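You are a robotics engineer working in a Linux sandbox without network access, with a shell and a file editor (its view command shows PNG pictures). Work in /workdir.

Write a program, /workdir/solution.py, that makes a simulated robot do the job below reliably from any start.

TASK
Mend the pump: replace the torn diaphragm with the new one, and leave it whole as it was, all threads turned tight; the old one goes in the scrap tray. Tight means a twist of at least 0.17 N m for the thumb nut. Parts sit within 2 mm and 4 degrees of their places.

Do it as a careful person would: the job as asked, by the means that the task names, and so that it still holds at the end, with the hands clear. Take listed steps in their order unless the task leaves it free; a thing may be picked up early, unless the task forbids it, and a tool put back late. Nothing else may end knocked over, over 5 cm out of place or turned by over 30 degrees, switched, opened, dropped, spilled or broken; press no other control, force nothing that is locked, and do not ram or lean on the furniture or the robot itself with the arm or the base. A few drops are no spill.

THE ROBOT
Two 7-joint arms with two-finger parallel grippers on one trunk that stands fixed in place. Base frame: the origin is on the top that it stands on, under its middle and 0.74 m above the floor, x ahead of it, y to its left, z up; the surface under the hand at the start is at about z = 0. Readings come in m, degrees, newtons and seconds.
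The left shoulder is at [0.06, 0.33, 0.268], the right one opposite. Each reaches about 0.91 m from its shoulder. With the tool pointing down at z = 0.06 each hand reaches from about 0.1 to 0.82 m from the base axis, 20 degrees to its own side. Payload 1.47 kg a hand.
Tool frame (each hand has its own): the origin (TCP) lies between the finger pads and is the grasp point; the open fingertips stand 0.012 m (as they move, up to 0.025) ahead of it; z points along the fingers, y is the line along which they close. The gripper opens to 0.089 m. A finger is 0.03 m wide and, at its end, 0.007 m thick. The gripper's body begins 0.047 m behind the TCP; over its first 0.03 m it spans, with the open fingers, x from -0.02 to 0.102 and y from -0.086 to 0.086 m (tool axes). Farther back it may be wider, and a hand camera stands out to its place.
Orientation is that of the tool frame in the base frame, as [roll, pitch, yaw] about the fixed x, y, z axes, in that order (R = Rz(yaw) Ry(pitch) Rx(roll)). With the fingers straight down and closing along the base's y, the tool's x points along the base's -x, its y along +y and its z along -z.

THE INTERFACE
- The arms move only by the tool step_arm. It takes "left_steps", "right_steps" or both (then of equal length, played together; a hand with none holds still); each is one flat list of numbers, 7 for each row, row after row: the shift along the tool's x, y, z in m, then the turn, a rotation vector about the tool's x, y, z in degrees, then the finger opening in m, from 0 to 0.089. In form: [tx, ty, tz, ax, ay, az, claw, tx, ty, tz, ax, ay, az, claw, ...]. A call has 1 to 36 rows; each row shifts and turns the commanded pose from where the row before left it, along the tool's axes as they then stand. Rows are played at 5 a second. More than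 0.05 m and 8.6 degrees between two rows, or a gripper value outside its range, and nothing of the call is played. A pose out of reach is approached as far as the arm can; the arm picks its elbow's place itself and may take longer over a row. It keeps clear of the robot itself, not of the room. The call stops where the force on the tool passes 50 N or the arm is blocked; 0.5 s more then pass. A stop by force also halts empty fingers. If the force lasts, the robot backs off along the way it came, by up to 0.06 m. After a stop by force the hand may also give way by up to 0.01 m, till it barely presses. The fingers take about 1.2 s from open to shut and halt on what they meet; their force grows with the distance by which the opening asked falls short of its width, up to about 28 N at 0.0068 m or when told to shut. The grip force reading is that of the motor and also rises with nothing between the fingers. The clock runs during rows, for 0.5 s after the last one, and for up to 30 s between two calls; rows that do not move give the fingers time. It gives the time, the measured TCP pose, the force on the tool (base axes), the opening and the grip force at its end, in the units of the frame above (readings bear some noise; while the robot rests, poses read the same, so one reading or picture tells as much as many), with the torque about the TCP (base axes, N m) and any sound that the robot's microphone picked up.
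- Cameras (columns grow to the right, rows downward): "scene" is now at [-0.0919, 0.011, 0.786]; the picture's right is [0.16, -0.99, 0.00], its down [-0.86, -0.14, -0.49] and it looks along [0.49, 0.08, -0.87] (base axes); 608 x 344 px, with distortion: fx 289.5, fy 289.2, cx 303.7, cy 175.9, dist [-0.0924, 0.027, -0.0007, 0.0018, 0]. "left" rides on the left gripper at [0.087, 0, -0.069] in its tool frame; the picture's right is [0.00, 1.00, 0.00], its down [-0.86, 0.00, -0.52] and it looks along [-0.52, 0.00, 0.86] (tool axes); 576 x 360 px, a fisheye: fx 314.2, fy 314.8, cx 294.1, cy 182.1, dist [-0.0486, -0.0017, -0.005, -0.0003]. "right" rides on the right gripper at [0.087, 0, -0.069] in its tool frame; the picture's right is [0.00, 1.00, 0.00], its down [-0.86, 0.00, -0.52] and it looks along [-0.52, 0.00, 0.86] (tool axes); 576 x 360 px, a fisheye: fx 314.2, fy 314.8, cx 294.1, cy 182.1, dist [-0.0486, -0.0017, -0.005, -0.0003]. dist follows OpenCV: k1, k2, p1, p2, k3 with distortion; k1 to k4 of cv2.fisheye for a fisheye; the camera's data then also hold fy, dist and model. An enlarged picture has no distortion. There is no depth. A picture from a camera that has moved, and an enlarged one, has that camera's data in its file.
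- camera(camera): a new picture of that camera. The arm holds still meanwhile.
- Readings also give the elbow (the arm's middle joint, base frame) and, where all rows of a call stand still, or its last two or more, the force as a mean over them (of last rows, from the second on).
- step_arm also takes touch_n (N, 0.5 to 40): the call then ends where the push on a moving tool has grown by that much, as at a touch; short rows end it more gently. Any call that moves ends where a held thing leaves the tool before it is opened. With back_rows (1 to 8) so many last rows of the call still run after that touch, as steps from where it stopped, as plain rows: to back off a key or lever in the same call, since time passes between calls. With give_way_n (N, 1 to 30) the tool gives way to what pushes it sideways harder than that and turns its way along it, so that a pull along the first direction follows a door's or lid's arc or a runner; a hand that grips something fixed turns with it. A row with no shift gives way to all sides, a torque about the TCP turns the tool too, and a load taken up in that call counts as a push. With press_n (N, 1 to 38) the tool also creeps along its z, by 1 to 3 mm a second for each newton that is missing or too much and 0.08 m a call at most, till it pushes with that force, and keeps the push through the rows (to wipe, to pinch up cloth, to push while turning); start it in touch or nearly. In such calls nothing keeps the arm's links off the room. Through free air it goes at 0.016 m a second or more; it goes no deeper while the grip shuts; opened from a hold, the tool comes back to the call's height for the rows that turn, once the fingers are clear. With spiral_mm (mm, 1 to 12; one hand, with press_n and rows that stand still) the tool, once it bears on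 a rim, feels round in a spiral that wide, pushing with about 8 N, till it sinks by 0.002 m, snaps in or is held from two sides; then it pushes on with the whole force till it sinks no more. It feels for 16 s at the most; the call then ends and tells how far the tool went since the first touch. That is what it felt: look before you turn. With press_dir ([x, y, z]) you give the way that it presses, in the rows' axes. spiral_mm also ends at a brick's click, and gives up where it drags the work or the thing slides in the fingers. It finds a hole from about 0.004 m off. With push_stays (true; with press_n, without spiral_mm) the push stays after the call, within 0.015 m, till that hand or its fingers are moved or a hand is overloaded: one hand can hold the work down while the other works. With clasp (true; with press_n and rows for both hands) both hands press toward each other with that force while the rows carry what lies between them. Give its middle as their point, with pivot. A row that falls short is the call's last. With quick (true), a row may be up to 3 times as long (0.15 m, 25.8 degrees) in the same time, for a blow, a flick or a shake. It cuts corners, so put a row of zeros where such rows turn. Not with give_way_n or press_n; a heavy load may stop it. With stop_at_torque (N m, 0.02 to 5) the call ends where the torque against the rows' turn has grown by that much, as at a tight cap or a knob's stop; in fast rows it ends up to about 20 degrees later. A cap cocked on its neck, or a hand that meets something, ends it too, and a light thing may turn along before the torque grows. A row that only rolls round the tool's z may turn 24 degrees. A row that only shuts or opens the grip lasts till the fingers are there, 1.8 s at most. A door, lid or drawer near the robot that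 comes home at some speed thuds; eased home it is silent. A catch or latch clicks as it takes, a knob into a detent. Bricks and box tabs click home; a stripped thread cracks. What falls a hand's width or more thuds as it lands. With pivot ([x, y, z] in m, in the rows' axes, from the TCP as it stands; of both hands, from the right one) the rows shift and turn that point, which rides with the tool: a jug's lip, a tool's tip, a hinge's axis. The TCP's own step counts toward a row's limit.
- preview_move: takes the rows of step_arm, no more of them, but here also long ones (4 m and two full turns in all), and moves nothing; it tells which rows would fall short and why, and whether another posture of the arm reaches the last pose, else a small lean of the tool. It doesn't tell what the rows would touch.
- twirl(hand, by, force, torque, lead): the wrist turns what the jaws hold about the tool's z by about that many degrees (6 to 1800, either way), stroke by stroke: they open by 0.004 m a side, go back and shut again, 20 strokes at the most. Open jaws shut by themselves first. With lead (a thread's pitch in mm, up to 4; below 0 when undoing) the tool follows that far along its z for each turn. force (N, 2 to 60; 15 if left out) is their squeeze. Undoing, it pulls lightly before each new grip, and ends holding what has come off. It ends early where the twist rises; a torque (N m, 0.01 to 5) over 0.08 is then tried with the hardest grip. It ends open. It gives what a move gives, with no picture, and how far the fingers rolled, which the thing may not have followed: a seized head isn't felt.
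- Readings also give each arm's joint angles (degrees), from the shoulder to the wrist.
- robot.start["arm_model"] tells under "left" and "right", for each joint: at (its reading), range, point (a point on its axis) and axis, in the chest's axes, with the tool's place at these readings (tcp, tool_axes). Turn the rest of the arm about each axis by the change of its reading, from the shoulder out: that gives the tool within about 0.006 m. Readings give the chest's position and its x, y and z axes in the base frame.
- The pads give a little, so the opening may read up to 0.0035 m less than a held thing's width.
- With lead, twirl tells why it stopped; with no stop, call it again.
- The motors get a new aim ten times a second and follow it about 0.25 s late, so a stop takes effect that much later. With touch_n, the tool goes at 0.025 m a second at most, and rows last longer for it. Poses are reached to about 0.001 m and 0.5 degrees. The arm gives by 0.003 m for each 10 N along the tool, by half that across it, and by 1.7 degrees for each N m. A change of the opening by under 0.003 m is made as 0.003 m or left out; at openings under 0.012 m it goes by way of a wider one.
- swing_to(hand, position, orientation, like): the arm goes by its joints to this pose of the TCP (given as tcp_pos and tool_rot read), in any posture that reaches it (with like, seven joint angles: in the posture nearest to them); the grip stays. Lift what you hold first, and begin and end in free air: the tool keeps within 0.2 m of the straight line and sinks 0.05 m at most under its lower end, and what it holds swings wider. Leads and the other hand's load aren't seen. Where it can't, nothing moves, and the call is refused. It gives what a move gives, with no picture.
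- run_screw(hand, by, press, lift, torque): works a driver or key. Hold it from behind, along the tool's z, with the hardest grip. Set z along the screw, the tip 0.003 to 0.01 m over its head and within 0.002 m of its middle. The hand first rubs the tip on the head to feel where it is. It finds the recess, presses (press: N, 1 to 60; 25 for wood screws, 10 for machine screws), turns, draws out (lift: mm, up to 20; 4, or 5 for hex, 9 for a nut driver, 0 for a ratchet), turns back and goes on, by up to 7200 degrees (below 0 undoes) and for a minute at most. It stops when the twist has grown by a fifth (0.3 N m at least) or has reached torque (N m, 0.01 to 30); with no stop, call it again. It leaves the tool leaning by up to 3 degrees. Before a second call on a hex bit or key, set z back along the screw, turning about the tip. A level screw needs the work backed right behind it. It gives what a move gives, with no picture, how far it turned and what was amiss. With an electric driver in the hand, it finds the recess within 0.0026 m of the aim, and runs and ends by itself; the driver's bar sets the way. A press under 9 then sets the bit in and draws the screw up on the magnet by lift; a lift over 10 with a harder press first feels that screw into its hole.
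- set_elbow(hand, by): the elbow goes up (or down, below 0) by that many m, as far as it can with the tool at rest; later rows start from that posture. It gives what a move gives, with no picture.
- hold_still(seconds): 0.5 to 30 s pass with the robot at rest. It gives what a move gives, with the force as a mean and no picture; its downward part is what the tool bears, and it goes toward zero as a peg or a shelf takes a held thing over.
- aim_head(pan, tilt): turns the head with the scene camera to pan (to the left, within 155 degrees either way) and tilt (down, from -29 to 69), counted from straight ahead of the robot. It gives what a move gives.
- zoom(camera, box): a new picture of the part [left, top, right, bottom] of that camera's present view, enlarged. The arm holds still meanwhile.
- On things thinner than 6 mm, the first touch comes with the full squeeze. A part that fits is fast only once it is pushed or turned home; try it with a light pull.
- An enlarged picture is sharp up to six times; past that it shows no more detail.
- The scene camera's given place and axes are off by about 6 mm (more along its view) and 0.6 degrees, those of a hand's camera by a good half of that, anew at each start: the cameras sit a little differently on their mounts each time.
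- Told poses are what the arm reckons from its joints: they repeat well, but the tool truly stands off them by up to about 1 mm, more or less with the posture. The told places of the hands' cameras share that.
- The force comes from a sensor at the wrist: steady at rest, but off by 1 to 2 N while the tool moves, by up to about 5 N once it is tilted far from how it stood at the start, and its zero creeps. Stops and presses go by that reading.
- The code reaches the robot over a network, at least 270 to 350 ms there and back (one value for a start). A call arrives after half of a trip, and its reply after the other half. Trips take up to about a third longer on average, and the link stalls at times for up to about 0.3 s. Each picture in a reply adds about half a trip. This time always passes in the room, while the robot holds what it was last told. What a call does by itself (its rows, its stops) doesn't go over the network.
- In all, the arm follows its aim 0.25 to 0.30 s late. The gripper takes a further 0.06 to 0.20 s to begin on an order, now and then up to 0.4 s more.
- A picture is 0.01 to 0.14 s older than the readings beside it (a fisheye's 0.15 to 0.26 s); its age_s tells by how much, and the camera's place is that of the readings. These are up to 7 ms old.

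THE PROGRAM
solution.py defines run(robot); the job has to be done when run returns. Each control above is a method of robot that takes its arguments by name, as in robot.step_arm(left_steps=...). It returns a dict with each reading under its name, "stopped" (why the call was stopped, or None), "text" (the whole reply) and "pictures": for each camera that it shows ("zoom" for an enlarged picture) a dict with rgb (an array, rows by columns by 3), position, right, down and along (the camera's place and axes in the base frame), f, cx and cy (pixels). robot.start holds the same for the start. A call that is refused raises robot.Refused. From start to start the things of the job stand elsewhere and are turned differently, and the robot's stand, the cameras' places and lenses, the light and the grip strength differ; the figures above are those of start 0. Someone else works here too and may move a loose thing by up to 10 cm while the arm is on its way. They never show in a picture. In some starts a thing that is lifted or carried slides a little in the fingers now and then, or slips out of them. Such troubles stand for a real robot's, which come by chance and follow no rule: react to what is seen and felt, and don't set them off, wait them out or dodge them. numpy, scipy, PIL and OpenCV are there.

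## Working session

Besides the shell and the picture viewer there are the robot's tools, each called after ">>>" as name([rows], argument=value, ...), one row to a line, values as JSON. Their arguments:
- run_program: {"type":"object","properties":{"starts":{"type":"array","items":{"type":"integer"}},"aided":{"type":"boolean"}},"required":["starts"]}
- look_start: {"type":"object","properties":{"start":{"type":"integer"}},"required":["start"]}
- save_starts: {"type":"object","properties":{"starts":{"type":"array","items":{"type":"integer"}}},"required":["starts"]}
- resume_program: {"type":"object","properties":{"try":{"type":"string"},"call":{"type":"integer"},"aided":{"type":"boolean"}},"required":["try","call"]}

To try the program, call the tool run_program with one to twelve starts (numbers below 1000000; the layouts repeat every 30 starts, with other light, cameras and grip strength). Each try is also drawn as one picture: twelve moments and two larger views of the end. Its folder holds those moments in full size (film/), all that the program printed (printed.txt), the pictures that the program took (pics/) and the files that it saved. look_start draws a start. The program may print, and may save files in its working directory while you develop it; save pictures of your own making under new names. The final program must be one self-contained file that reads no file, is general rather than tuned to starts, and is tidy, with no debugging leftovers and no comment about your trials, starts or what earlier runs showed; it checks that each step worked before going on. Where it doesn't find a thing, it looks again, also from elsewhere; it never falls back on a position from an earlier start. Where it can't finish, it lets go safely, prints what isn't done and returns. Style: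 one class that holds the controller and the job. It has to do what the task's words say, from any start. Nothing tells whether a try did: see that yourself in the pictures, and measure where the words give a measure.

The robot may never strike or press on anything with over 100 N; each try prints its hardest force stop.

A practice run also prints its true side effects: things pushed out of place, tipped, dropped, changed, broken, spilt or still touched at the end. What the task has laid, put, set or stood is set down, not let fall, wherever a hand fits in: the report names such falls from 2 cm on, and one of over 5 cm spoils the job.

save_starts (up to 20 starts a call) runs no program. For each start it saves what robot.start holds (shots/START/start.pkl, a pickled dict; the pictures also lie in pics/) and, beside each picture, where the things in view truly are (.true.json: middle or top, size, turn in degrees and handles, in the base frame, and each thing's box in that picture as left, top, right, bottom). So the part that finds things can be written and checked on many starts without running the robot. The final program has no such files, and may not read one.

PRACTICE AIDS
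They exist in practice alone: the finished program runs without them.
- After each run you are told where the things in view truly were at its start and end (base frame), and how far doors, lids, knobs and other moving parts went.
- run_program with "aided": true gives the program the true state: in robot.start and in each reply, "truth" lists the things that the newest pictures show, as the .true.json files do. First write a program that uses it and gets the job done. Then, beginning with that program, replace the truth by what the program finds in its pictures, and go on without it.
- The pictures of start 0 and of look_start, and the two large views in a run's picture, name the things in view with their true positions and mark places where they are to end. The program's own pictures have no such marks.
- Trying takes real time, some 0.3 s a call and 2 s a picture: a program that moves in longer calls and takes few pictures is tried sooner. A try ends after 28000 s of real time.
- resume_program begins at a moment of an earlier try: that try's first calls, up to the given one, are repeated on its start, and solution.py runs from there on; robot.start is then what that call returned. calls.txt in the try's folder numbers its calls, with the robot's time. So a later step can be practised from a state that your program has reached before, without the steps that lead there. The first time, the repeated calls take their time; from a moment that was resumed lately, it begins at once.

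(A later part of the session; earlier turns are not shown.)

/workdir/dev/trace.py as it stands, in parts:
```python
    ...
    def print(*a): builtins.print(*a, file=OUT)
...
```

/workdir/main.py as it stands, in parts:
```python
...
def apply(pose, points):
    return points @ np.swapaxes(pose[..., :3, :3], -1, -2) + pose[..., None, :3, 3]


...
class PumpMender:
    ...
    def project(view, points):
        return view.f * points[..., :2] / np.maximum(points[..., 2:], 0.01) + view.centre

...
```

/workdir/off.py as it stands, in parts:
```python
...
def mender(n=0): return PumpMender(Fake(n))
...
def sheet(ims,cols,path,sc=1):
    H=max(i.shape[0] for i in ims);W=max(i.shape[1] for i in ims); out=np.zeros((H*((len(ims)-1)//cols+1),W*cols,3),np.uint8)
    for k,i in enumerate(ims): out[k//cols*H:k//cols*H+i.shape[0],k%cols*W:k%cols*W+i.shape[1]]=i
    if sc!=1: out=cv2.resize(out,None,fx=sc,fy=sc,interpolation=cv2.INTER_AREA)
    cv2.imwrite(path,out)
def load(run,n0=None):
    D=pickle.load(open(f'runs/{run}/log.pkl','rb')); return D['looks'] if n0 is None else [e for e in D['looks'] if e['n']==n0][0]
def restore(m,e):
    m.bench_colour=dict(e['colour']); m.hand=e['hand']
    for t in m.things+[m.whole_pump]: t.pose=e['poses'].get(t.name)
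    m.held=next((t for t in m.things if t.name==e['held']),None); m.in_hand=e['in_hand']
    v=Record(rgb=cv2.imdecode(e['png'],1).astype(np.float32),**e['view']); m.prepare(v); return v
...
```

```bash
cd /workdir && cat off.py | head -60; python3 - <<'E'
import pickle
for s in (14,5):
    L=pickle.load(open(f'runs/018_start{s}/log.pkl','rb'))['looks']
    for l in L[8:22]:
        print(l['n'],l['who'][:30],[(t['name'][:9],t['centre'],t['yaw'],t['tilt']) for t in l['truth'] if ('head' in t['name'] and s==14) or ('thumb' in t['name'] and s==5)])
E
for s in 3 8; do n=$(grep -n 'slid in' runs/018_start$s/trace.txt | head -1 | cut -d: -f1); sed -n "$((n-8)),$((n+8))p" runs/018_start$s/trace.txt | cut -c1-200; echo; done
```

```text
"""offline helpers"""
import pickle,json,glob,time,numpy as np,cv2
from main import *
np.set_printoptions(precision=4,suppress=True,linewidth=220)
class Fake:
    class Refused(Exception): pass
    def __init__(s,n): s.start=pickle.load(open(f'shots/{n%30}/start.pkl','rb'))
def mender(n=0): return PumpMender(Fake(n))
def mkview(m,pic,cam,pose=None,tool=None,gap=0.088):
    v=Record(camera=cam,pose=pose if pose is not None else m.told_pose(pic),tool=tool if tool is not None else np.eye(4),gap=gap,rgb=pic['rgb'].astype(np.float32),f=pic['f'],centre=np.array([pic['cx'],pic['cy']]))
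    m.prepare(v); return v
def overlay(m,v,things,sc=1,mask=True):
    im=v.rgb[...,::-1].astype(np.uint8).copy()
    if sc!=1: im=cv2.resize(im,None,fx=sc,fy=sc,interpolation=cv2.INTER_CUBIC)
    if mask:
        c,_=cv2.findContours(cv2.resize(v.hidden,im.shape[1::-1]).astype(np.uint8),cv2.RETR_LIST,cv2.CHAIN_APPROX_SIMPLE); cv2.drawContours(im,c,-1,(255,0,255),1)
    for k,(t,pose) in enumerate(things):
        seen=inv(v.pose)@pose; e,n=m.visible_edges(v,t,seen)
        if len(e)==0: continue
        for x,y in ((m.project(v,apply(seen,e))+.5)*sc-.5).round().astype(int): cv2.rectangle(im,(x,y),(x+(sc>1),y+(sc>1)),[(0,255,0),(255,255,0),(0,0,255)][k%3],-1)
    return im
def sheet(ims,cols,path,sc=1):
    H=max(i.shape[0] for i in ims);W=max(i.shape[1] for i in ims); out=np.zeros((H*((len(ims)-1)//cols+1),W*cols,3),np.uint8)
    for k,i in enumerate(ims): out[k//cols*H:k//cols*H+i.shape[0],k%cols*W:k%cols*W+i.shape[1]]=i
    if sc!=1: out=cv2.resize(out,None,fx=sc,fy=sc,interpolation=cv2.INTER_AREA)
    cv2.imwrite(path,out)
def load(run,n0=None):
    D=pickle.load(open(f'runs/{run}/log.pkl','rb')); return D['looks'] if n0 is None else [e for e in D['looks'] if e['n']==n0][0]
def restore(m,e):
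    m.bench_colour=dict(e['colour']); m.hand=e['hand']
    for t in m.things+[m.whole_pump]: t.pose=e['poses'].get(t.name)
    m.held=next((t for t in m.things if t.name==e['held']),None); m.in_hand=e['in_hand']
    v=Record(rgb=cv2.imdecode(e['png'],1).astype(np.float32),**e['view']); m.prepare(v); return v
def label(im,t): cv2.putText(im,t,(4,16),0,0.55,(0,255,255),2); return im
35 survey<get_bearings [('pump head', [0.298, -0.08, 0.079], -90.0, 0)]
137 search<take<bring [('pump head', [0.157, -0.147, 0.009], 97.0, 0)]
141 search<take<bring [('pump head', [0.157, -0.147, 0.009], 97.0, 0)]
146 take_from_bench<take<bring [('pump head', [0.157, -0.147, 0.009], 97.0, 0)]
150 search<take<bring [('pump head', [0.157, -0.147, 0.009], 97.0, 0)]
154 search<take<bring [('pump head', [0.157, -0.147, 0.009], 97.0, 0)]
159 take_from_bench<take<bring [('pump head', [0.157, -0.147, 0.009], 97.0, 0)]
163 search<take<bring [('pump head', [0.157, -0.147, 0.009], 97.0, 0)]
167 search<take<bring [('pump head', [0.157, -0.147, 0.009], 97.0, 0)]
172 take_from_bench<take<bring [('pump head', [0.157, -0.147, 0.009], 97.0, 0)]
176 search<take<bring [('pump head', [0.157, -0.147, 0.009], 97.0, 0)]
180 search<take<bring [('pump head', [0.157, -0.147, 0.009], 97.0, 0)]
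185 take_from_bench<take<bring [('pump head', [0.157, -0.147, 0.009], 97.0, 0)]
189 search<take<bring [('pump head', [0.157, -0.147, 0.009], 97.0, 0)]
35 survey<get_bearings [('thumb nut', [0.248, -0.001, 0.095], -90.0, 0), ('thumb nut', [0.248, -0.059, 0.095], -90.0, 0)]
79 search<take<bring [('thumb nut', [0.248, -0.001, 0.095], -90.0, 0), ('thumb nut', [0.261, 0.059, 0.008], 67.0, 0)]
83 search<take<bring [('thumb nut', [0.248, -0.001, 0.095], -90.0, 0), ('thumb nut', [0.261, 0.059, 0.008], 67.0, 0)]
88 take_from_bench<take<bring [('thumb nut', [0.248, -0.001, 0.095], -90.0, 0), ('thumb nut', [0.261, 0.059, 0.008], 67.0, 0)]
92 search<take<bring [('thumb nut', [0.248, -0.001, 0.095], -90.0, 0), ('thumb nut', [0.261, 0.059, 0.008], 67.0, 0)]
96 search<take<bring [('thumb nut', [0.248, -0.001, 0.095], -90.0, 0), ('thumb nut', [0.261, 0.059, 0.008], 67.0, 0)]
101 take_from_bench<take<bring [('thumb nut', [0.248, -0.001, 0.095], -90.0, 0), ('thumb nut', [0.261, 0.059, 0.008], 67.0, 0)]
105 search<take<bring [('thumb nut', [0.248, -0.001, 0.095], -90.0, 0), ('thumb nut', [0.261, 0.059, 0.008], 67.0, 0)]
109 search<take<bring [('thumb nut', [0.248, -0.001, 0.095], -90.0, 0), ('thumb nut', [0.261, 0.059, 0.008], 67.0, 0)]
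114 take_from_bench<take<bring [('thumb nut', [0.248, -0.001, 0.095], -90.0, 0), ('thumb nut', [0.261, 0.059, 0.008], 67.0, 0)]
118 search<take<bring [('thumb nut', [0.248, -0.001, 0.095], -90.0, 0), ('thumb nut', [0.261, 0.059, 0.008], 67.0, 0)]
123 take_from_bench<take<bring [('thumb nut', [0.248, -0.001, 0.095], -90.0, 0), ('thumb nut', [0.261, 0.059, 0.008], 67.0, 0)]
127 search<take<bring [('thumb nut', [0.248, -0.001, 0.095], -90.0, 0), ('thumb nut', [0.261, 0.059, 0.008], 67.0, 0)]
131 search<take<bring [('thumb nut', [0.248, -0.001, 0.095], -90.0, 0), ('thumb nut', [0.261, 0.059, 0.008], 67.0, 0)]
      settle pump head (331.9 -268.6 0.0 y0.1 t0.0) -> (331.9 -268.5 0.0 y0.0 t0.0) a=0.60 [0.0s]
      hold in_hand (0.3 -0.0 25.4 y89.9 t0.2) c=0.60 [0.0s]
228  458.9 r travel<carry_over<line_up (331.6 -268.1 150.1 y89.9 t0.3) F[0.1, 0.2, -0.8] Tz0.00 g54.1/28 w67   
229  462.1 r travel<carry_over<line_up (248.5 20.3 150.8 y89.9 t0.1) F[-0.1, 0.3, -0.6] Tz0.00 g54.1/28 w30   
230  463.2 r travel<carry_over<line_up (247.8 19.5 137.6 y89.9 t0.4) F[-0.2, -0.1, -0.5] Tz0.00 g54.1/28 w29   
232 look check_hold<line_up<put_in_pump new_diaph(248 21 53 y168 t0) valve_pla(249 20 60 y-90 t0) pump_head(248 19 117 y-90 t0) pump_valv(248 32 72 y-90 t0)
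      settle pump head (247.7 19.6 112.3 y0.0 t0.1) -> (248.8 21.6 112.3 y0.0 t0.1) a=0.35 [0.0s]
      hold in_hand (0.3 -0.0 29.0 y89.9 t0.3) c=0.70 [0.0s]
### The pump head has slid in the fingers.
      check_hold True in_hand (0.3 -0.0 29.0 y89.9 t0.3) a=0.70 [0.2s]
233  466.3 r line_up<put_in_pump<bring (248.4 20.0 140.9 y90.4 t0.2) F[-0.1, 0.0, -0.7] Tz0.00 g54.1/28 w30   
234  467.8 r lower_onto<put_in_pump<bring (247.7 20.3 129.5 y89.9 t0.2) F[-0.3, -0.1, -0.4] Tz0.00 g54.1/27 w30 {'touch_n': 4}  
235  470.3 r lower_onto<put_in_pump<bring (248.2 20.0 121.4 y89.9 t0.2) F[-0.2, 0.1, -0.4] Tz0.00 g54.1/28 w29 {'touch_n': 4}  
236  472.2 r lower_onto<put_in_pump<bring (248.2 20.3 104.8 y89.9 t0.2) F[-0.2, 0.1, -0.7] Tz0.00 g54.1/28 w29 {'touch_n': 4}  
237  474.9 r lower_onto<put_in_pump<bring (248.1 20.4 99.2 y89.9 t0.2) F[-0.4, 0.0, 0.6] Tz0.00 g54.1/27 w29 {'touch_n': 4} STOP stopped in row 9 (right hand): the force on the tool changed by as much
      lower_onto 0.2 mm [0.0s]
238  476.4 r jaws<let_go<put_in_pump (248.1 20.4 99.1 y89.9 t0.2) F[-0.4, 0.2, 0.1] Tz0.00 g73.6/0 w29   

      settle first thumb nut (236.9 139.6 0.0 y0.0 t0.0) -> (237.0 139.4 0.0 y0.0 t0.0) a=0.65 [0.0s]
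      hold in_hand (0.4 0.1 29.1 y90.0 t0.2) c=0.65 [0.0s]
252  506.8 r travel<carry_over<start_thread (235.7 138.7 151.0 y90.0 t0.2) F[0.7, 0.6, -1.2] Tz0.00 g23.2/28 w16   
253  508.7 r travel<carry_over<start_thread (248.7 -9.8 151.4 y90.0 t0.1) F[0.2, 0.1, -0.6] Tz0.01 g23.2/28 w35   
254  510.7 r roll<start_thread<bring (249.0 -9.4 150.9 y-155.3 t0.4) F[0.1, 0.4, -0.7] Tz0.01 g23.2/28 w146   
256 look check_hold<line_up<start_thread new_diaph(248 21 53 y-119 t0) valve_pla(248 21 60 y-90 t0) pump_head(248 21 79 y-90 t0) thumb_nut(248 -9 127 y137 t1)
      settle first thumb nut (248.9 -9.6 122.0 y114.5 t0.3) -> (246.9 -10.5 122.0 y114.5 t0.3) a=0.51 [0.0s]
      hold in_hand (0.6 0.0 31.4 y90.0 t0.2) c=0.76 [0.0s]
### The first thumb nut has slid in the fingers.
      check_hold True in_hand (0.6 0.0 31.4 y90.0 t0.2) a=0.76 [0.2s]
257  513.9 r line_up<start_thread<bring (249.2 -9.4 151.9 y-155.0 t0.3) F[0.8, 0.2, -1.0] Tz0.01 g23.2/27 w147   
258  515.7 r lower_onto<start_thread<bring (248.5 -9.4 135.0 y-155.5 t0.3) F[0.9, 0.0, -0.8] Tz0.00 g23.2/28 w147 {'touch_n': 4}  
259  518.9 r lower_onto<start_thread<bring (249.2 -9.2 126.0 y-155.0 t0.3) F[0.9, 0.1, -0.2] Tz0.01 g23.2/28 w147 {'touch_n': 4} STOP stopped in row 12 (right hand): the force on the tool changed by a
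      lower_onto -3.4 mm [0.0s]
260  527.0 r start_thread<bring<screw_on (248.8 -8.7 125.0 y-83.5 t0.4) F[0.9, -1.7, 2.8] Tz0.02 g23.2/28 w-136 {'press_n': 4}  
261  528.9 r jaws<let_go<start_thread (248.7 -8.7 124.9 y-83.6 t0.4) F[0.7, 0.0, -0.8] Tz0.00 g40.3/0 w-136   
262  532.4 r roll<straddle<run_down (248.1 -8.3 124.0 y-157.1 t0.4) F[1.0, 0.5, -0.3] Tz0.00 g40.3/0 w145   
```

```bash
cd /workdir && python3 - <<'E'
from off import *
L=load('018_start14')
ims=[]
for n in (137,141):
    e=[x for x in L if x['n']==n][0]; m=mender(14); v=restore(m,e)
    im=v.rgb[...,::-1].astype(np.uint8); print(im.shape); ims.append(im)
    p=m.project(v,apply(inv(v.pose),np.array([[0.157,-0.147,0.009]])))[0].astype(int); print(p)
    c=im[max(p[1]-90,0):p[1]+90,max(p[0]-90,0):p[0]+90]
    if c.size: ims.append(cv2.resize(c,None,fx=2.5,fy=2.5,interpolation=cv2.INTER_CUBIC))
sheet(ims,2,'pics/a.png',0.8)
E
```

```text
(576, 576, 3)
[540 364]
(346, 608, 3)
[253 351]
```

View /workdir/pics/a.png

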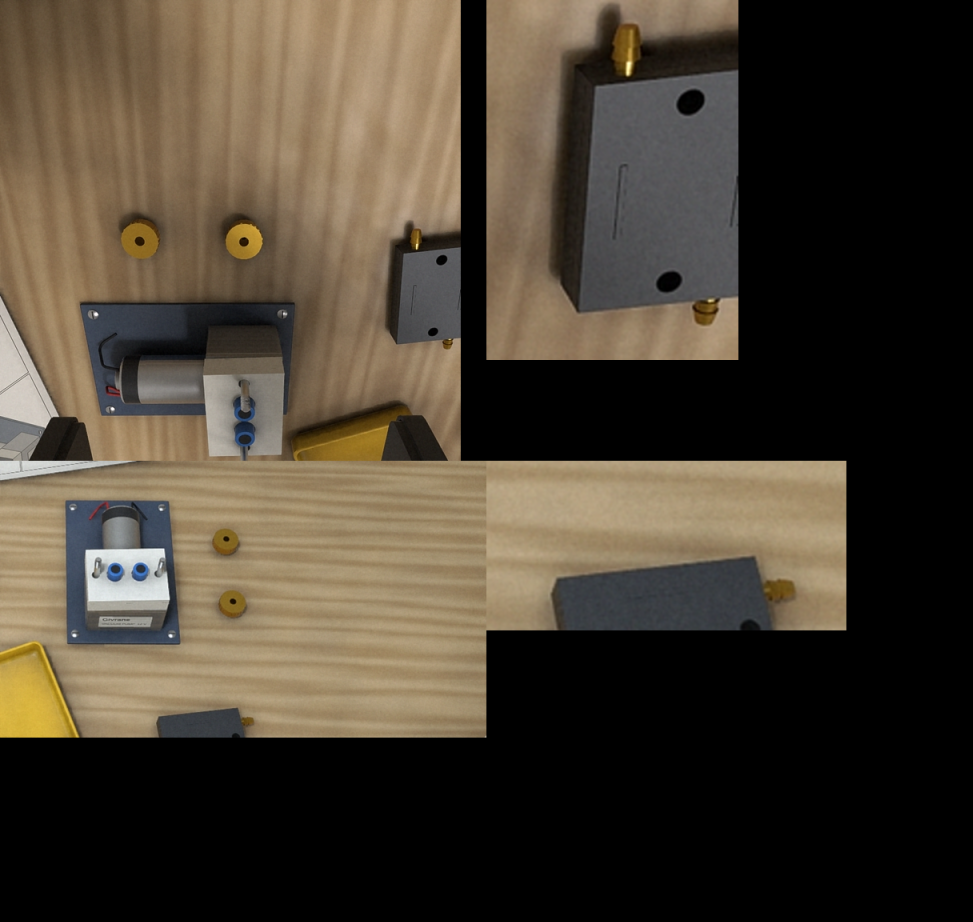

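```bash
cd /workdir && grep -h 'free_place' runs/018_start14/trace.txt | cut -c1-100; grep -n -A3 'held thing left' runs/01[0-4]*/{trace,printed}.txt 2>/dev/null | cut -c1-330 | head -30; grep -h 'held thing left' runs/018*/trace.txt | cut -c150-420; ls runs/018_start14/film runs/018_start5/film
```

```text
      free_place (298.1 -187.8 0.0 y141.1 t0.0) [0.5s]
      free_place (370.1 -187.8 0.0 y136.2 t0.0) [0.4s]
      free_place (310.1 -283.8 0.0 y-0.3 t0.0) [0.4s]
runs/014_start1/printed.txt:105: 91  180.1 r move<lift<unscrew (299.2 -59.7 150.4 y-158.8 t0.1) F[0.2, 0.1, -0.3] Tz0.01 g0.0/11 w150 {'touch_n': 10} STOP stopped in row 3 (right hand): the held thing left the tool; the commanded pose is now the measured one right joints allow a turn about the tool's z of: [360.0, -30.0]
runs/014_start1/printed.txt-106-The first thumb nut has left the fingers.
runs/014_start1/printed.txt-107- 92  182.0 r jaws<let_go<still_held (299.2 -59.6 150.5 y-158.9 t0.1) F[0.1, 0.2, -0.3] Tz0.01 g40.0/0 w150   right joints allow a turn about the tool's z of: [360.0, -30.0]
runs/014_start1/printed.txt-108- 93  183.1 r jaws<let_go<take (299.2 -59.6 150.5 y-158.9 t0.1) F[-0.1, 0.3, 0.0] Tz0.01 g40.0/0 w150   right joints allow a turn about the tool's z of: [360.0, -30.0]
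 held thing left the tool; the commanded pose is now the measured one 
 the held thing left the tool; the commanded pose is now the measured one 
: the held thing left the tool; the commanded pose is now the measured one heard: thud
hand): the held thing left the tool; the commanded pose is now the measured one 
runs/018_start14/film:
00_0s.png
01_33s.png
02_59s.png
03_95s.png
04_144s.png
05_202s.png
06_255s.png
07_335s.png
08_415s.png
09_500s.png
10_528s.png
11_582s.png

runs/018_start5/film:
00_0s.png
01_23s.png
02_51s.png
03_75s.png
04_101s.png
05_131s.png
06_178s.png
07_200s.png
08_245s.png
09_290s.png
10_340s.png
11_381s.png
```

```bash
cd /workdir && cat > solution.py <<'E'
import numpy as np
def run(robot):
    def see(cam):
        r=robot.camera(camera=cam)
        print('  %.1f'%r['clock'],cam,r['left_tcp_pos'],r['left_finger_gap'],[(t['name'][:9],t['centre'],t['yaw'],t['tilt']) for t in r['truth'] if 'head' in t['name'] or 'thumb' in t['name']], [l for l in r['text'].split('\n') if 'heard' in l])
    for i in range(7):
        r=robot.step_arm(left_steps=[0.029,-0.0018,0,0,0,0,0.0])
        print(i,r['clock'],r['left_tcp_pos'],r['left_finger_gap'],r['stopped'],[l for l in r['text'].split('\n') if 'heard' in l])
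        see('left')
        if r['stopped']:
            for k in range(3): see('scene'); see('left')
            break
E
```

```text
(no output)
```

>>> resume_program(try="018_start14", call=132, aided=true)

```text
start 14: the program crashed; ended at 297 s after 2 calls; force stops 0; side effects: none; picture: runs/019_start14/film.png
truly, at the start (base frame, m): new diaphragm middle [0.341, 0.071, 0.007], turned 82.0 degrees; valve plate middle [0.298, -0.08, 0.06], turned -90.0 degrees; pump head middle [0.298, -0.08, 0.079], turned -90.0 degrees; thumb nut middle [0.298, -0.051, 0.095], turned -90.0 degrees; thumb nut middle [0.298, -0.109, 0.095], turned -90.0 degrees; scrap tray top [0.188, 0.022, 0.004], turned -159.0 degrees; pump leaflet middle [0.564, -0.061, 0.133], turned -80.0 degrees; knurled nut middle [0.318, 0.222, 0.014], turned -90.0 degrees; knurled nut middle [0.258, 0.222, 0.014], turned -90.0 degrees; scrap tray middle [0.188, 0.022, 0.011], turned -159.0 degrees; small fan middle [0.418, 0.295, 0.008], turned -90.0 degrees; heat sink middle [0.288, 0.293, 0.019], turned -90.0 degrees
truly, at the end (base frame, m): new diaphragm middle [0.341, 0.071, 0.007], turned 82.0 degrees; valve plate middle [0.298, -0.079, 0.06], turned -91.0 degrees; pump head middle [0.298, -0.121, 0.083], turned -114.0 degrees; thumb nut middle [0.369, -0.188, 0.008], turned -68.0 degrees; thumb nut middle [0.298, -0.188, 0.008], turned -67.0 degrees; scrap tray top [0.188, 0.022, 0.004], turned -159.0 degrees; scrap tray middle [0.188, 0.022, 0.011], turned -159.0 degrees; pump leaflet middle [0.564, -0.061, 0.133], turned -80.0 degrees; knurled nut middle [0.318, 0.222, 0.014], turned -90.0 degrees; knurled nut middle [0.258, 0.222, 0.014], turned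 -90.0 degrees; heat sink middle [0.288, 0.293, 0.019], turned -90.0 degrees; small fan middle [0.418, 0.295, 0.008], turned -90.0 degrees
0 296.7 [0.3005, -0.1095, 0.1508] 0.054 None []
Traceback (most recent call last):
  File "solution.py", line 9, in run
    see('left')
    ~~~^^^^^^^^
  File "solution.py", line 5, in see
    print('  %.1f'%r['clock'],cam,r['left_tcp_pos'],r['left_finger_gap'],[(t['name'][:9],t['centre'],t['yaw'],t['tilt']) for t in r['truth'] if 'head' in t['name'] or 'thumb' in t['name']], [l for l in r['text'].split('\n') if 'heard' in l])
                   ~^^^^^^^^^
KeyError: 'clock'
```

```bash
cd /workdir && cat > solution.py <<'E'
import numpy as np
def run(robot):
    def see(cam):
        r=robot.camera(camera=cam)
        print('  ',cam,[(t['name'][:9],t['centre'],t['yaw'],t['tilt']) for t in r['truth'] if 'head' in t['name'] or 'valve' in t['name']], [l for l in r['text'].split('\n') if 'heard' in l])
    for i in range(7):
        r=robot.step_arm(left_steps=[0.029,-0.0018,0,0,0,0,0.0])
        print(i,r['clock'],r['left_tcp_pos'],r['left_finger_gap'],r['stopped'],[l for l in r['text'].split('\n') if 'heard' in l])
        for k in range(4): see('left')
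        r=robot.hold_still(seconds=0.5)
        print(i,r['clock'],r['left_tcp_pos'],r['left_finger_gap'],r['stopped'],[l for l in r['text'].split('\n') if 'heard' in l])
        if r['left_finger_gap']<0.04:
            for k in range(2): see('scene'); see('left')
            break
E
```

```text
(no output)
```

>>> resume_program(try="018_start14", call=132, aided=true)

```text
start 14: the program ran to its end; ended at 302 s after 10 calls; force stops 0; side effects: none; picture: runs/020_start14/film.png
truly, at the start (base frame, m): new diaphragm middle [0.341, 0.071, 0.007], turned 82.0 degrees; valve plate middle [0.298, -0.08, 0.06], turned -90.0 degrees; pump head middle [0.298, -0.08, 0.079], turned -90.0 degrees; thumb nut middle [0.298, -0.051, 0.095], turned -90.0 degrees; thumb nut middle [0.298, -0.109, 0.095], turned -90.0 degrees; scrap tray top [0.188, 0.022, 0.004], turned -159.0 degrees; pump leaflet middle [0.564, -0.061, 0.133], turned -80.0 degrees; knurled nut middle [0.318, 0.222, 0.014], turned -90.0 degrees; knurled nut middle [0.258, 0.222, 0.014], turned -90.0 degrees; scrap tray middle [0.188, 0.022, 0.011], turned -159.0 degrees; small fan middle [0.418, 0.295, 0.008], turned -90.0 degrees; heat sink middle [0.288, 0.293, 0.019], turned -90.0 degrees
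truly, at the end (base frame, m): new diaphragm middle [0.341, 0.071, 0.007], turned 82.0 degrees; valve plate middle [0.298, -0.079, 0.06], turned -91.0 degrees; pump head middle [0.298, -0.121, 0.083], turned -115.0 degrees; thumb nut middle [0.369, -0.188, 0.008], turned -68.0 degrees; thumb nut middle [0.298, -0.188, 0.008], turned -67.0 degrees; scrap tray top [0.188, 0.022, 0.004], turned -159.0 degrees; scrap tray middle [0.188, 0.022, 0.011], turned -159.0 degrees; pump leaflet middle [0.564, -0.061, 0.133], turned -80.0 degrees; knurled nut middle [0.318, 0.222, 0.014], turned -90.0 degrees; knurled nut middle [0.258, 0.222, 0.014], turned -90.0 degrees; heat sink middle [0.288, 0.293, 0.019], turned -90.0 degrees
0 296.7 [0.3005, -0.1095, 0.1508] 0.054 None []
   left [('valve pla', [0.298, -0.079, 0.06], -91.0, 0), ('pump head', [0.298, -0.121, 0.083], -114.0, 54), ('pump valv', [0.298, -0.09, 0.072], -93.0, 0)] []
   left [('valve pla', [0.298, -0.079, 0.06], -91.0, 0), ('pump head', [0.298, -0.121, 0.083], -115.0, 53), ('pump valv', [0.298, -0.067, 0.072], -92.0, 0), ('pump valv', [0.298, -0.09, 0.072], -93.0, 0)] []
   left [('valve pla', [0.298, -0.079, 0.06], -91.0, 0), ('pump head', [0.298, -0.121, 0.083], -115.0, 53), ('pump valv', [0.298, -0.09, 0.072], -93.0, 0)] []
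   left [('valve pla', [0.298, -0.079, 0.06], -91.0, 0), ('pump head', [0.298, -0.121, 0.083], -115.0, 53), ('pump valv', [0.298, -0.09, 0.072], -93.0, 0)] []
0 300.1 [0.3001, -0.1092, 0.1504] 0.0 None []
   scene [('valve pla', [0.298, -0.079, 0.06], -91.0, 0), ('pump head', [0.298, -0.121, 0.083], -115.0, 53), ('pump valv', [0.298, -0.09, 0.072], -93.0, 0)] []
   left [('valve pla', [0.298, -0.079, 0.06], -91.0, 0), ('pump head', [0.298, -0.121, 0.083], -115.0, 53), ('pump valv', [0.298, -0.09, 0.072], -93.0, 0)] []
   scene [('valve pla', [0.298, -0.079, 0.06], -91.0, 0), ('pump head', [0.298, -0.121, 0.083], -115.0, 53), ('pump valv', [0.298, -0.09, 0.072], -93.0, 0)] []
   left [('valve pla', [0.298, -0.079, 0.06], -91.0, 0), ('pump head', [0.298, -0.121, 0.083], -115.0, 53), ('pump valv', [0.298, -0.09, 0.072], -93.0, 0)] []
```

```bash
cd /workdir && cat > solution.py <<'E'
import numpy as np
def run(robot):
    def see(cam):
        r=robot.camera(camera=cam)
        print('  ',cam,[(t['name'][:9],t['centre'],t['yaw'],t['tilt']) for t in r['truth'] if 'head' in t['name']])
    def show(i,r): print(i,r['clock'],r['left_tcp_pos'],r['left_finger_gap'],r['stopped'],[l for l in r['text'].split('\n') if 'heard' in l]); return r['left_finger_gap']<0.04
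    for i in range(4):
        if show(i,robot.hold_still(seconds=1.5)): see('left'); return
    for i in range(20):
        if show(i,robot.step_arm(left_steps=[0,0.006,0,0,0,0,0.0])): see('left'); return
E
```

```text
(no output)
```

>>> resume_program(try="018_start14", call=132, aided=true)

```text
start 14: the program ran to its end; ended at 310 s after 9 calls; force stops 0; side effects: none; picture: runs/021_start14/film.png
truly, at the start (base frame, m): new diaphragm middle [0.341, 0.071, 0.007], turned 82.0 degrees; valve plate middle [0.298, -0.08, 0.06], turned -90.0 degrees; pump head middle [0.298, -0.08, 0.079], turned -90.0 degrees; thumb nut middle [0.298, -0.051, 0.095], turned -90.0 degrees; thumb nut middle [0.298, -0.109, 0.095], turned -90.0 degrees; scrap tray top [0.188, 0.022, 0.004], turned -159.0 degrees; pump leaflet middle [0.564, -0.061, 0.133], turned -80.0 degrees; knurled nut middle [0.318, 0.222, 0.014], turned -90.0 degrees; knurled nut middle [0.258, 0.222, 0.014], turned -90.0 degrees; scrap tray middle [0.188, 0.022, 0.011], turned -159.0 degrees; small fan middle [0.418, 0.295, 0.008], turned -90.0 degrees; heat sink middle [0.288, 0.293, 0.019], turned -90.0 degrees
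truly, at the end (base frame, m): new diaphragm middle [0.341, 0.071, 0.007], turned 82.0 degrees; valve plate middle [0.298, -0.08, 0.06], turned -91.0 degrees; pump head middle [0.114, -0.217, 0.009], turned -5.0 degrees; pump valve middle [0.299, -0.069, 0.072], turned -91.0 degrees; pump valve middle [0.299, -0.091, 0.072], turned -94.0 degrees; thumb nut middle [0.369, -0.188, 0.008], turned -68.0 degrees; thumb nut middle [0.298, -0.188, 0.008], turned -67.0 degrees; scrap tray top [0.188, 0.022, 0.004], turned -159.0 degrees; scrap tray middle [0.188, 0.022, 0.011], turned -159.0 degrees; pump leaflet middle [0.564, -0.061, 0.133], turned -80.0 degrees; knurled nut middle [0.258, 0.222, 0.014], turned -90.0 degrees; knurled nut middle [0.318, 0.222, 0.014], turned -90.0 degrees; heat sink middle [0.288, 0.293, 0.019], turned -90.0 degrees; small fan middle [0.418, 0.295, 0.008], turned -90.0 degrees
0 298.0 [0.2979, -0.0805, 0.1501] 0.054 None []
1 300.3 [0.2979, -0.0805, 0.1501] 0.054 None []
2 302.6 [0.2979, -0.0805, 0.1501] 0.054 None []
3 305.0 [0.2979, -0.0805, 0.1501] 0.054 None []
0 306.1 [0.292, -0.0803, 0.1507] 0.054 None []
1 307.1 [0.2859, -0.0801, 0.1502] 0.054 None []
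2 308.2 [0.2801, -0.0802, 0.1507] 0.054 None []
3 309.0 [0.2783, -0.0803, 0.1502] 0.0208 stopped in row 1 (left hand): the held thing left the tool; the commanded pose is now the measured one []
   left [('pump head', [0.114, -0.217, 0.009], -5.0, 0)]
```

```bash
cd /workdir && cat > solution.py <<'E'
import numpy as np
def run(robot):
    def see(cam):
        r=robot.camera(camera=cam)
        print('  ',cam,[(t['name'][:9],t['centre'],t['yaw'],t['tilt']) for t in r['truth'] if 'head' in t['name']])
    def show(i,r): print(i,r['clock'],r['left_tcp_pos'],r['left_finger_gap'],r['stopped'],[l for l in r['text'].split('\n') if 'heard' in l]); return r['left_finger_gap']<0.04
    show(0,robot.step_arm(left_steps=[-0.01,-0.01,0,0,0,0,0.0]*10)); see('left')
    for i in range(2): show(i,robot.hold_still(seconds=1.5)); see('left')
E
```

```text
(no output)
```

>>> resume_program(try="018_start14", call=132, aided=true)

```text
start 14: the program ran to its end; ended at 304 s after 6 calls; force stops 0; side effects: none; picture: runs/022_start14/film.png
truly, at the start (base frame, m): new diaphragm middle [0.341, 0.071, 0.007], turned 82.0 degrees; valve plate middle [0.298, -0.08, 0.06], turned -90.0 degrees; pump head middle [0.298, -0.08, 0.079], turned -90.0 degrees; thumb nut middle [0.298, -0.051, 0.095], turned -90.0 degrees; thumb nut middle [0.298, -0.109, 0.095], turned -90.0 degrees; scrap tray top [0.188, 0.022, 0.004], turned -159.0 degrees; pump leaflet middle [0.564, -0.061, 0.133], turned -80.0 degrees; knurled nut middle [0.318, 0.222, 0.014], turned -90.0 degrees; knurled nut middle [0.258, 0.222, 0.014], turned -90.0 degrees; scrap tray middle [0.188, 0.022, 0.011], turned -159.0 degrees; small fan middle [0.418, 0.295, 0.008], turned -90.0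 degrees; heat sink middle [0.288, 0.293, 0.019], turned -90.0 degrees
truly, at the end (base frame, m): new diaphragm middle [0.341, 0.071, 0.007], turned 82.0 degrees; valve plate middle [0.297, -0.08, 0.06], turned -90.0 degrees; pump head middle [0.415, 0.02, 0.009], turned -75.0 degrees; pump valve middle [0.297, -0.068, 0.072], turned -90.0 degrees; pump valve middle [0.297, -0.091, 0.072], turned -89.0 degrees; thumb nut middle [0.369, -0.188, 0.008], turned -68.0 degrees; thumb nut middle [0.298, -0.188, 0.008], turned -67.0 degrees; scrap tray top [0.188, 0.022, 0.004], turned -159.0 degrees; scrap tray middle [0.188, 0.022, 0.011], turned -159.0 degrees; pump leaflet middle [0.564, -0.061, 0.133], turned -80.0 degrees; knurled nut middle [0.318, 0.222, 0.014], turned -90.0 degrees; knurled nut middle [0.258, 0.222, 0.014], turned -90.0 degrees; heat sink middle [0.288, 0.293, 0.019], turned -90.0 degrees; small fan middle [0.418, 0.295, 0.008], turned -90.0 degrees
0 297.3 [0.347, -0.03, 0.1501] 0.0352 stopped in row 6 (left hand): the held thing left the tool; the commanded pose is now the measured one []
   left [('pump head', [0.415, 0.02, 0.009], -75.0, 180)]
0 300.2 [0.347, -0.0299, 0.15] 0.0 None []
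   left [('pump head', [0.415, 0.02, 0.009], -75.0, 180)]
1 303.1 [0.347, -0.0299, 0.15] 0.0 None []
   left [('pump head', [0.415, 0.02, 0.009], -75.0, 180)]
```

```bash
cd /workdir && ls runs/022_start14/pics | head; python3 - <<'E'
from off import *
import glob
a=cv2.imread(sorted(glob.glob('runs/022_start14/pics/*left.png'))[-1])
L=load('018_start3')
e=[x for x in L if 'take_from_bench' in x['who'] and any('valve pl' in t['name'] and t['centre'][2]<0.02 and abs(t['centre'][0]-x['args'][0][0])<0.01 and abs(t['centre'][1]-x['args'][0][1])<0.01 for t in x['truth'])][0]
print([t for t in e['truth'] if 'valve' in t['name']])
b=cv2.imdecode(e['png'],1)[...,::-1]
sheet([a,cv2.resize(b,None,fx=.7,fy=.7)],2,'pics/a.png')
E
```

```text
169_left.json
169_left.png
171_left.json
171_left.png
173_left.json
173_left.png
[{'name': 'valve plate', 'centre': [0.453, -0.232, 0.01], 'size': [0.074, 0.054, 0.02], 'yaw': -90.0, 'tilt': 0, 'foot_top_z': [0.0, 0.02]}, {'name': 'pump valve', 'centre': [0.452, -0.22, 0.022], 'size': [0.014, 0.014, 0.016], 'yaw': -90.0, 'tilt': 0, 'foot_top_z': [0.014, 0.03]}, {'name': 'pump valve', 'centre': [0.452, -0.243, 0.022], 'size': [0.014, 0.014, 0.016], 'yaw': -90.0, 'tilt': 0, 'foot_top_z': [0.014, 0.03]}]
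```

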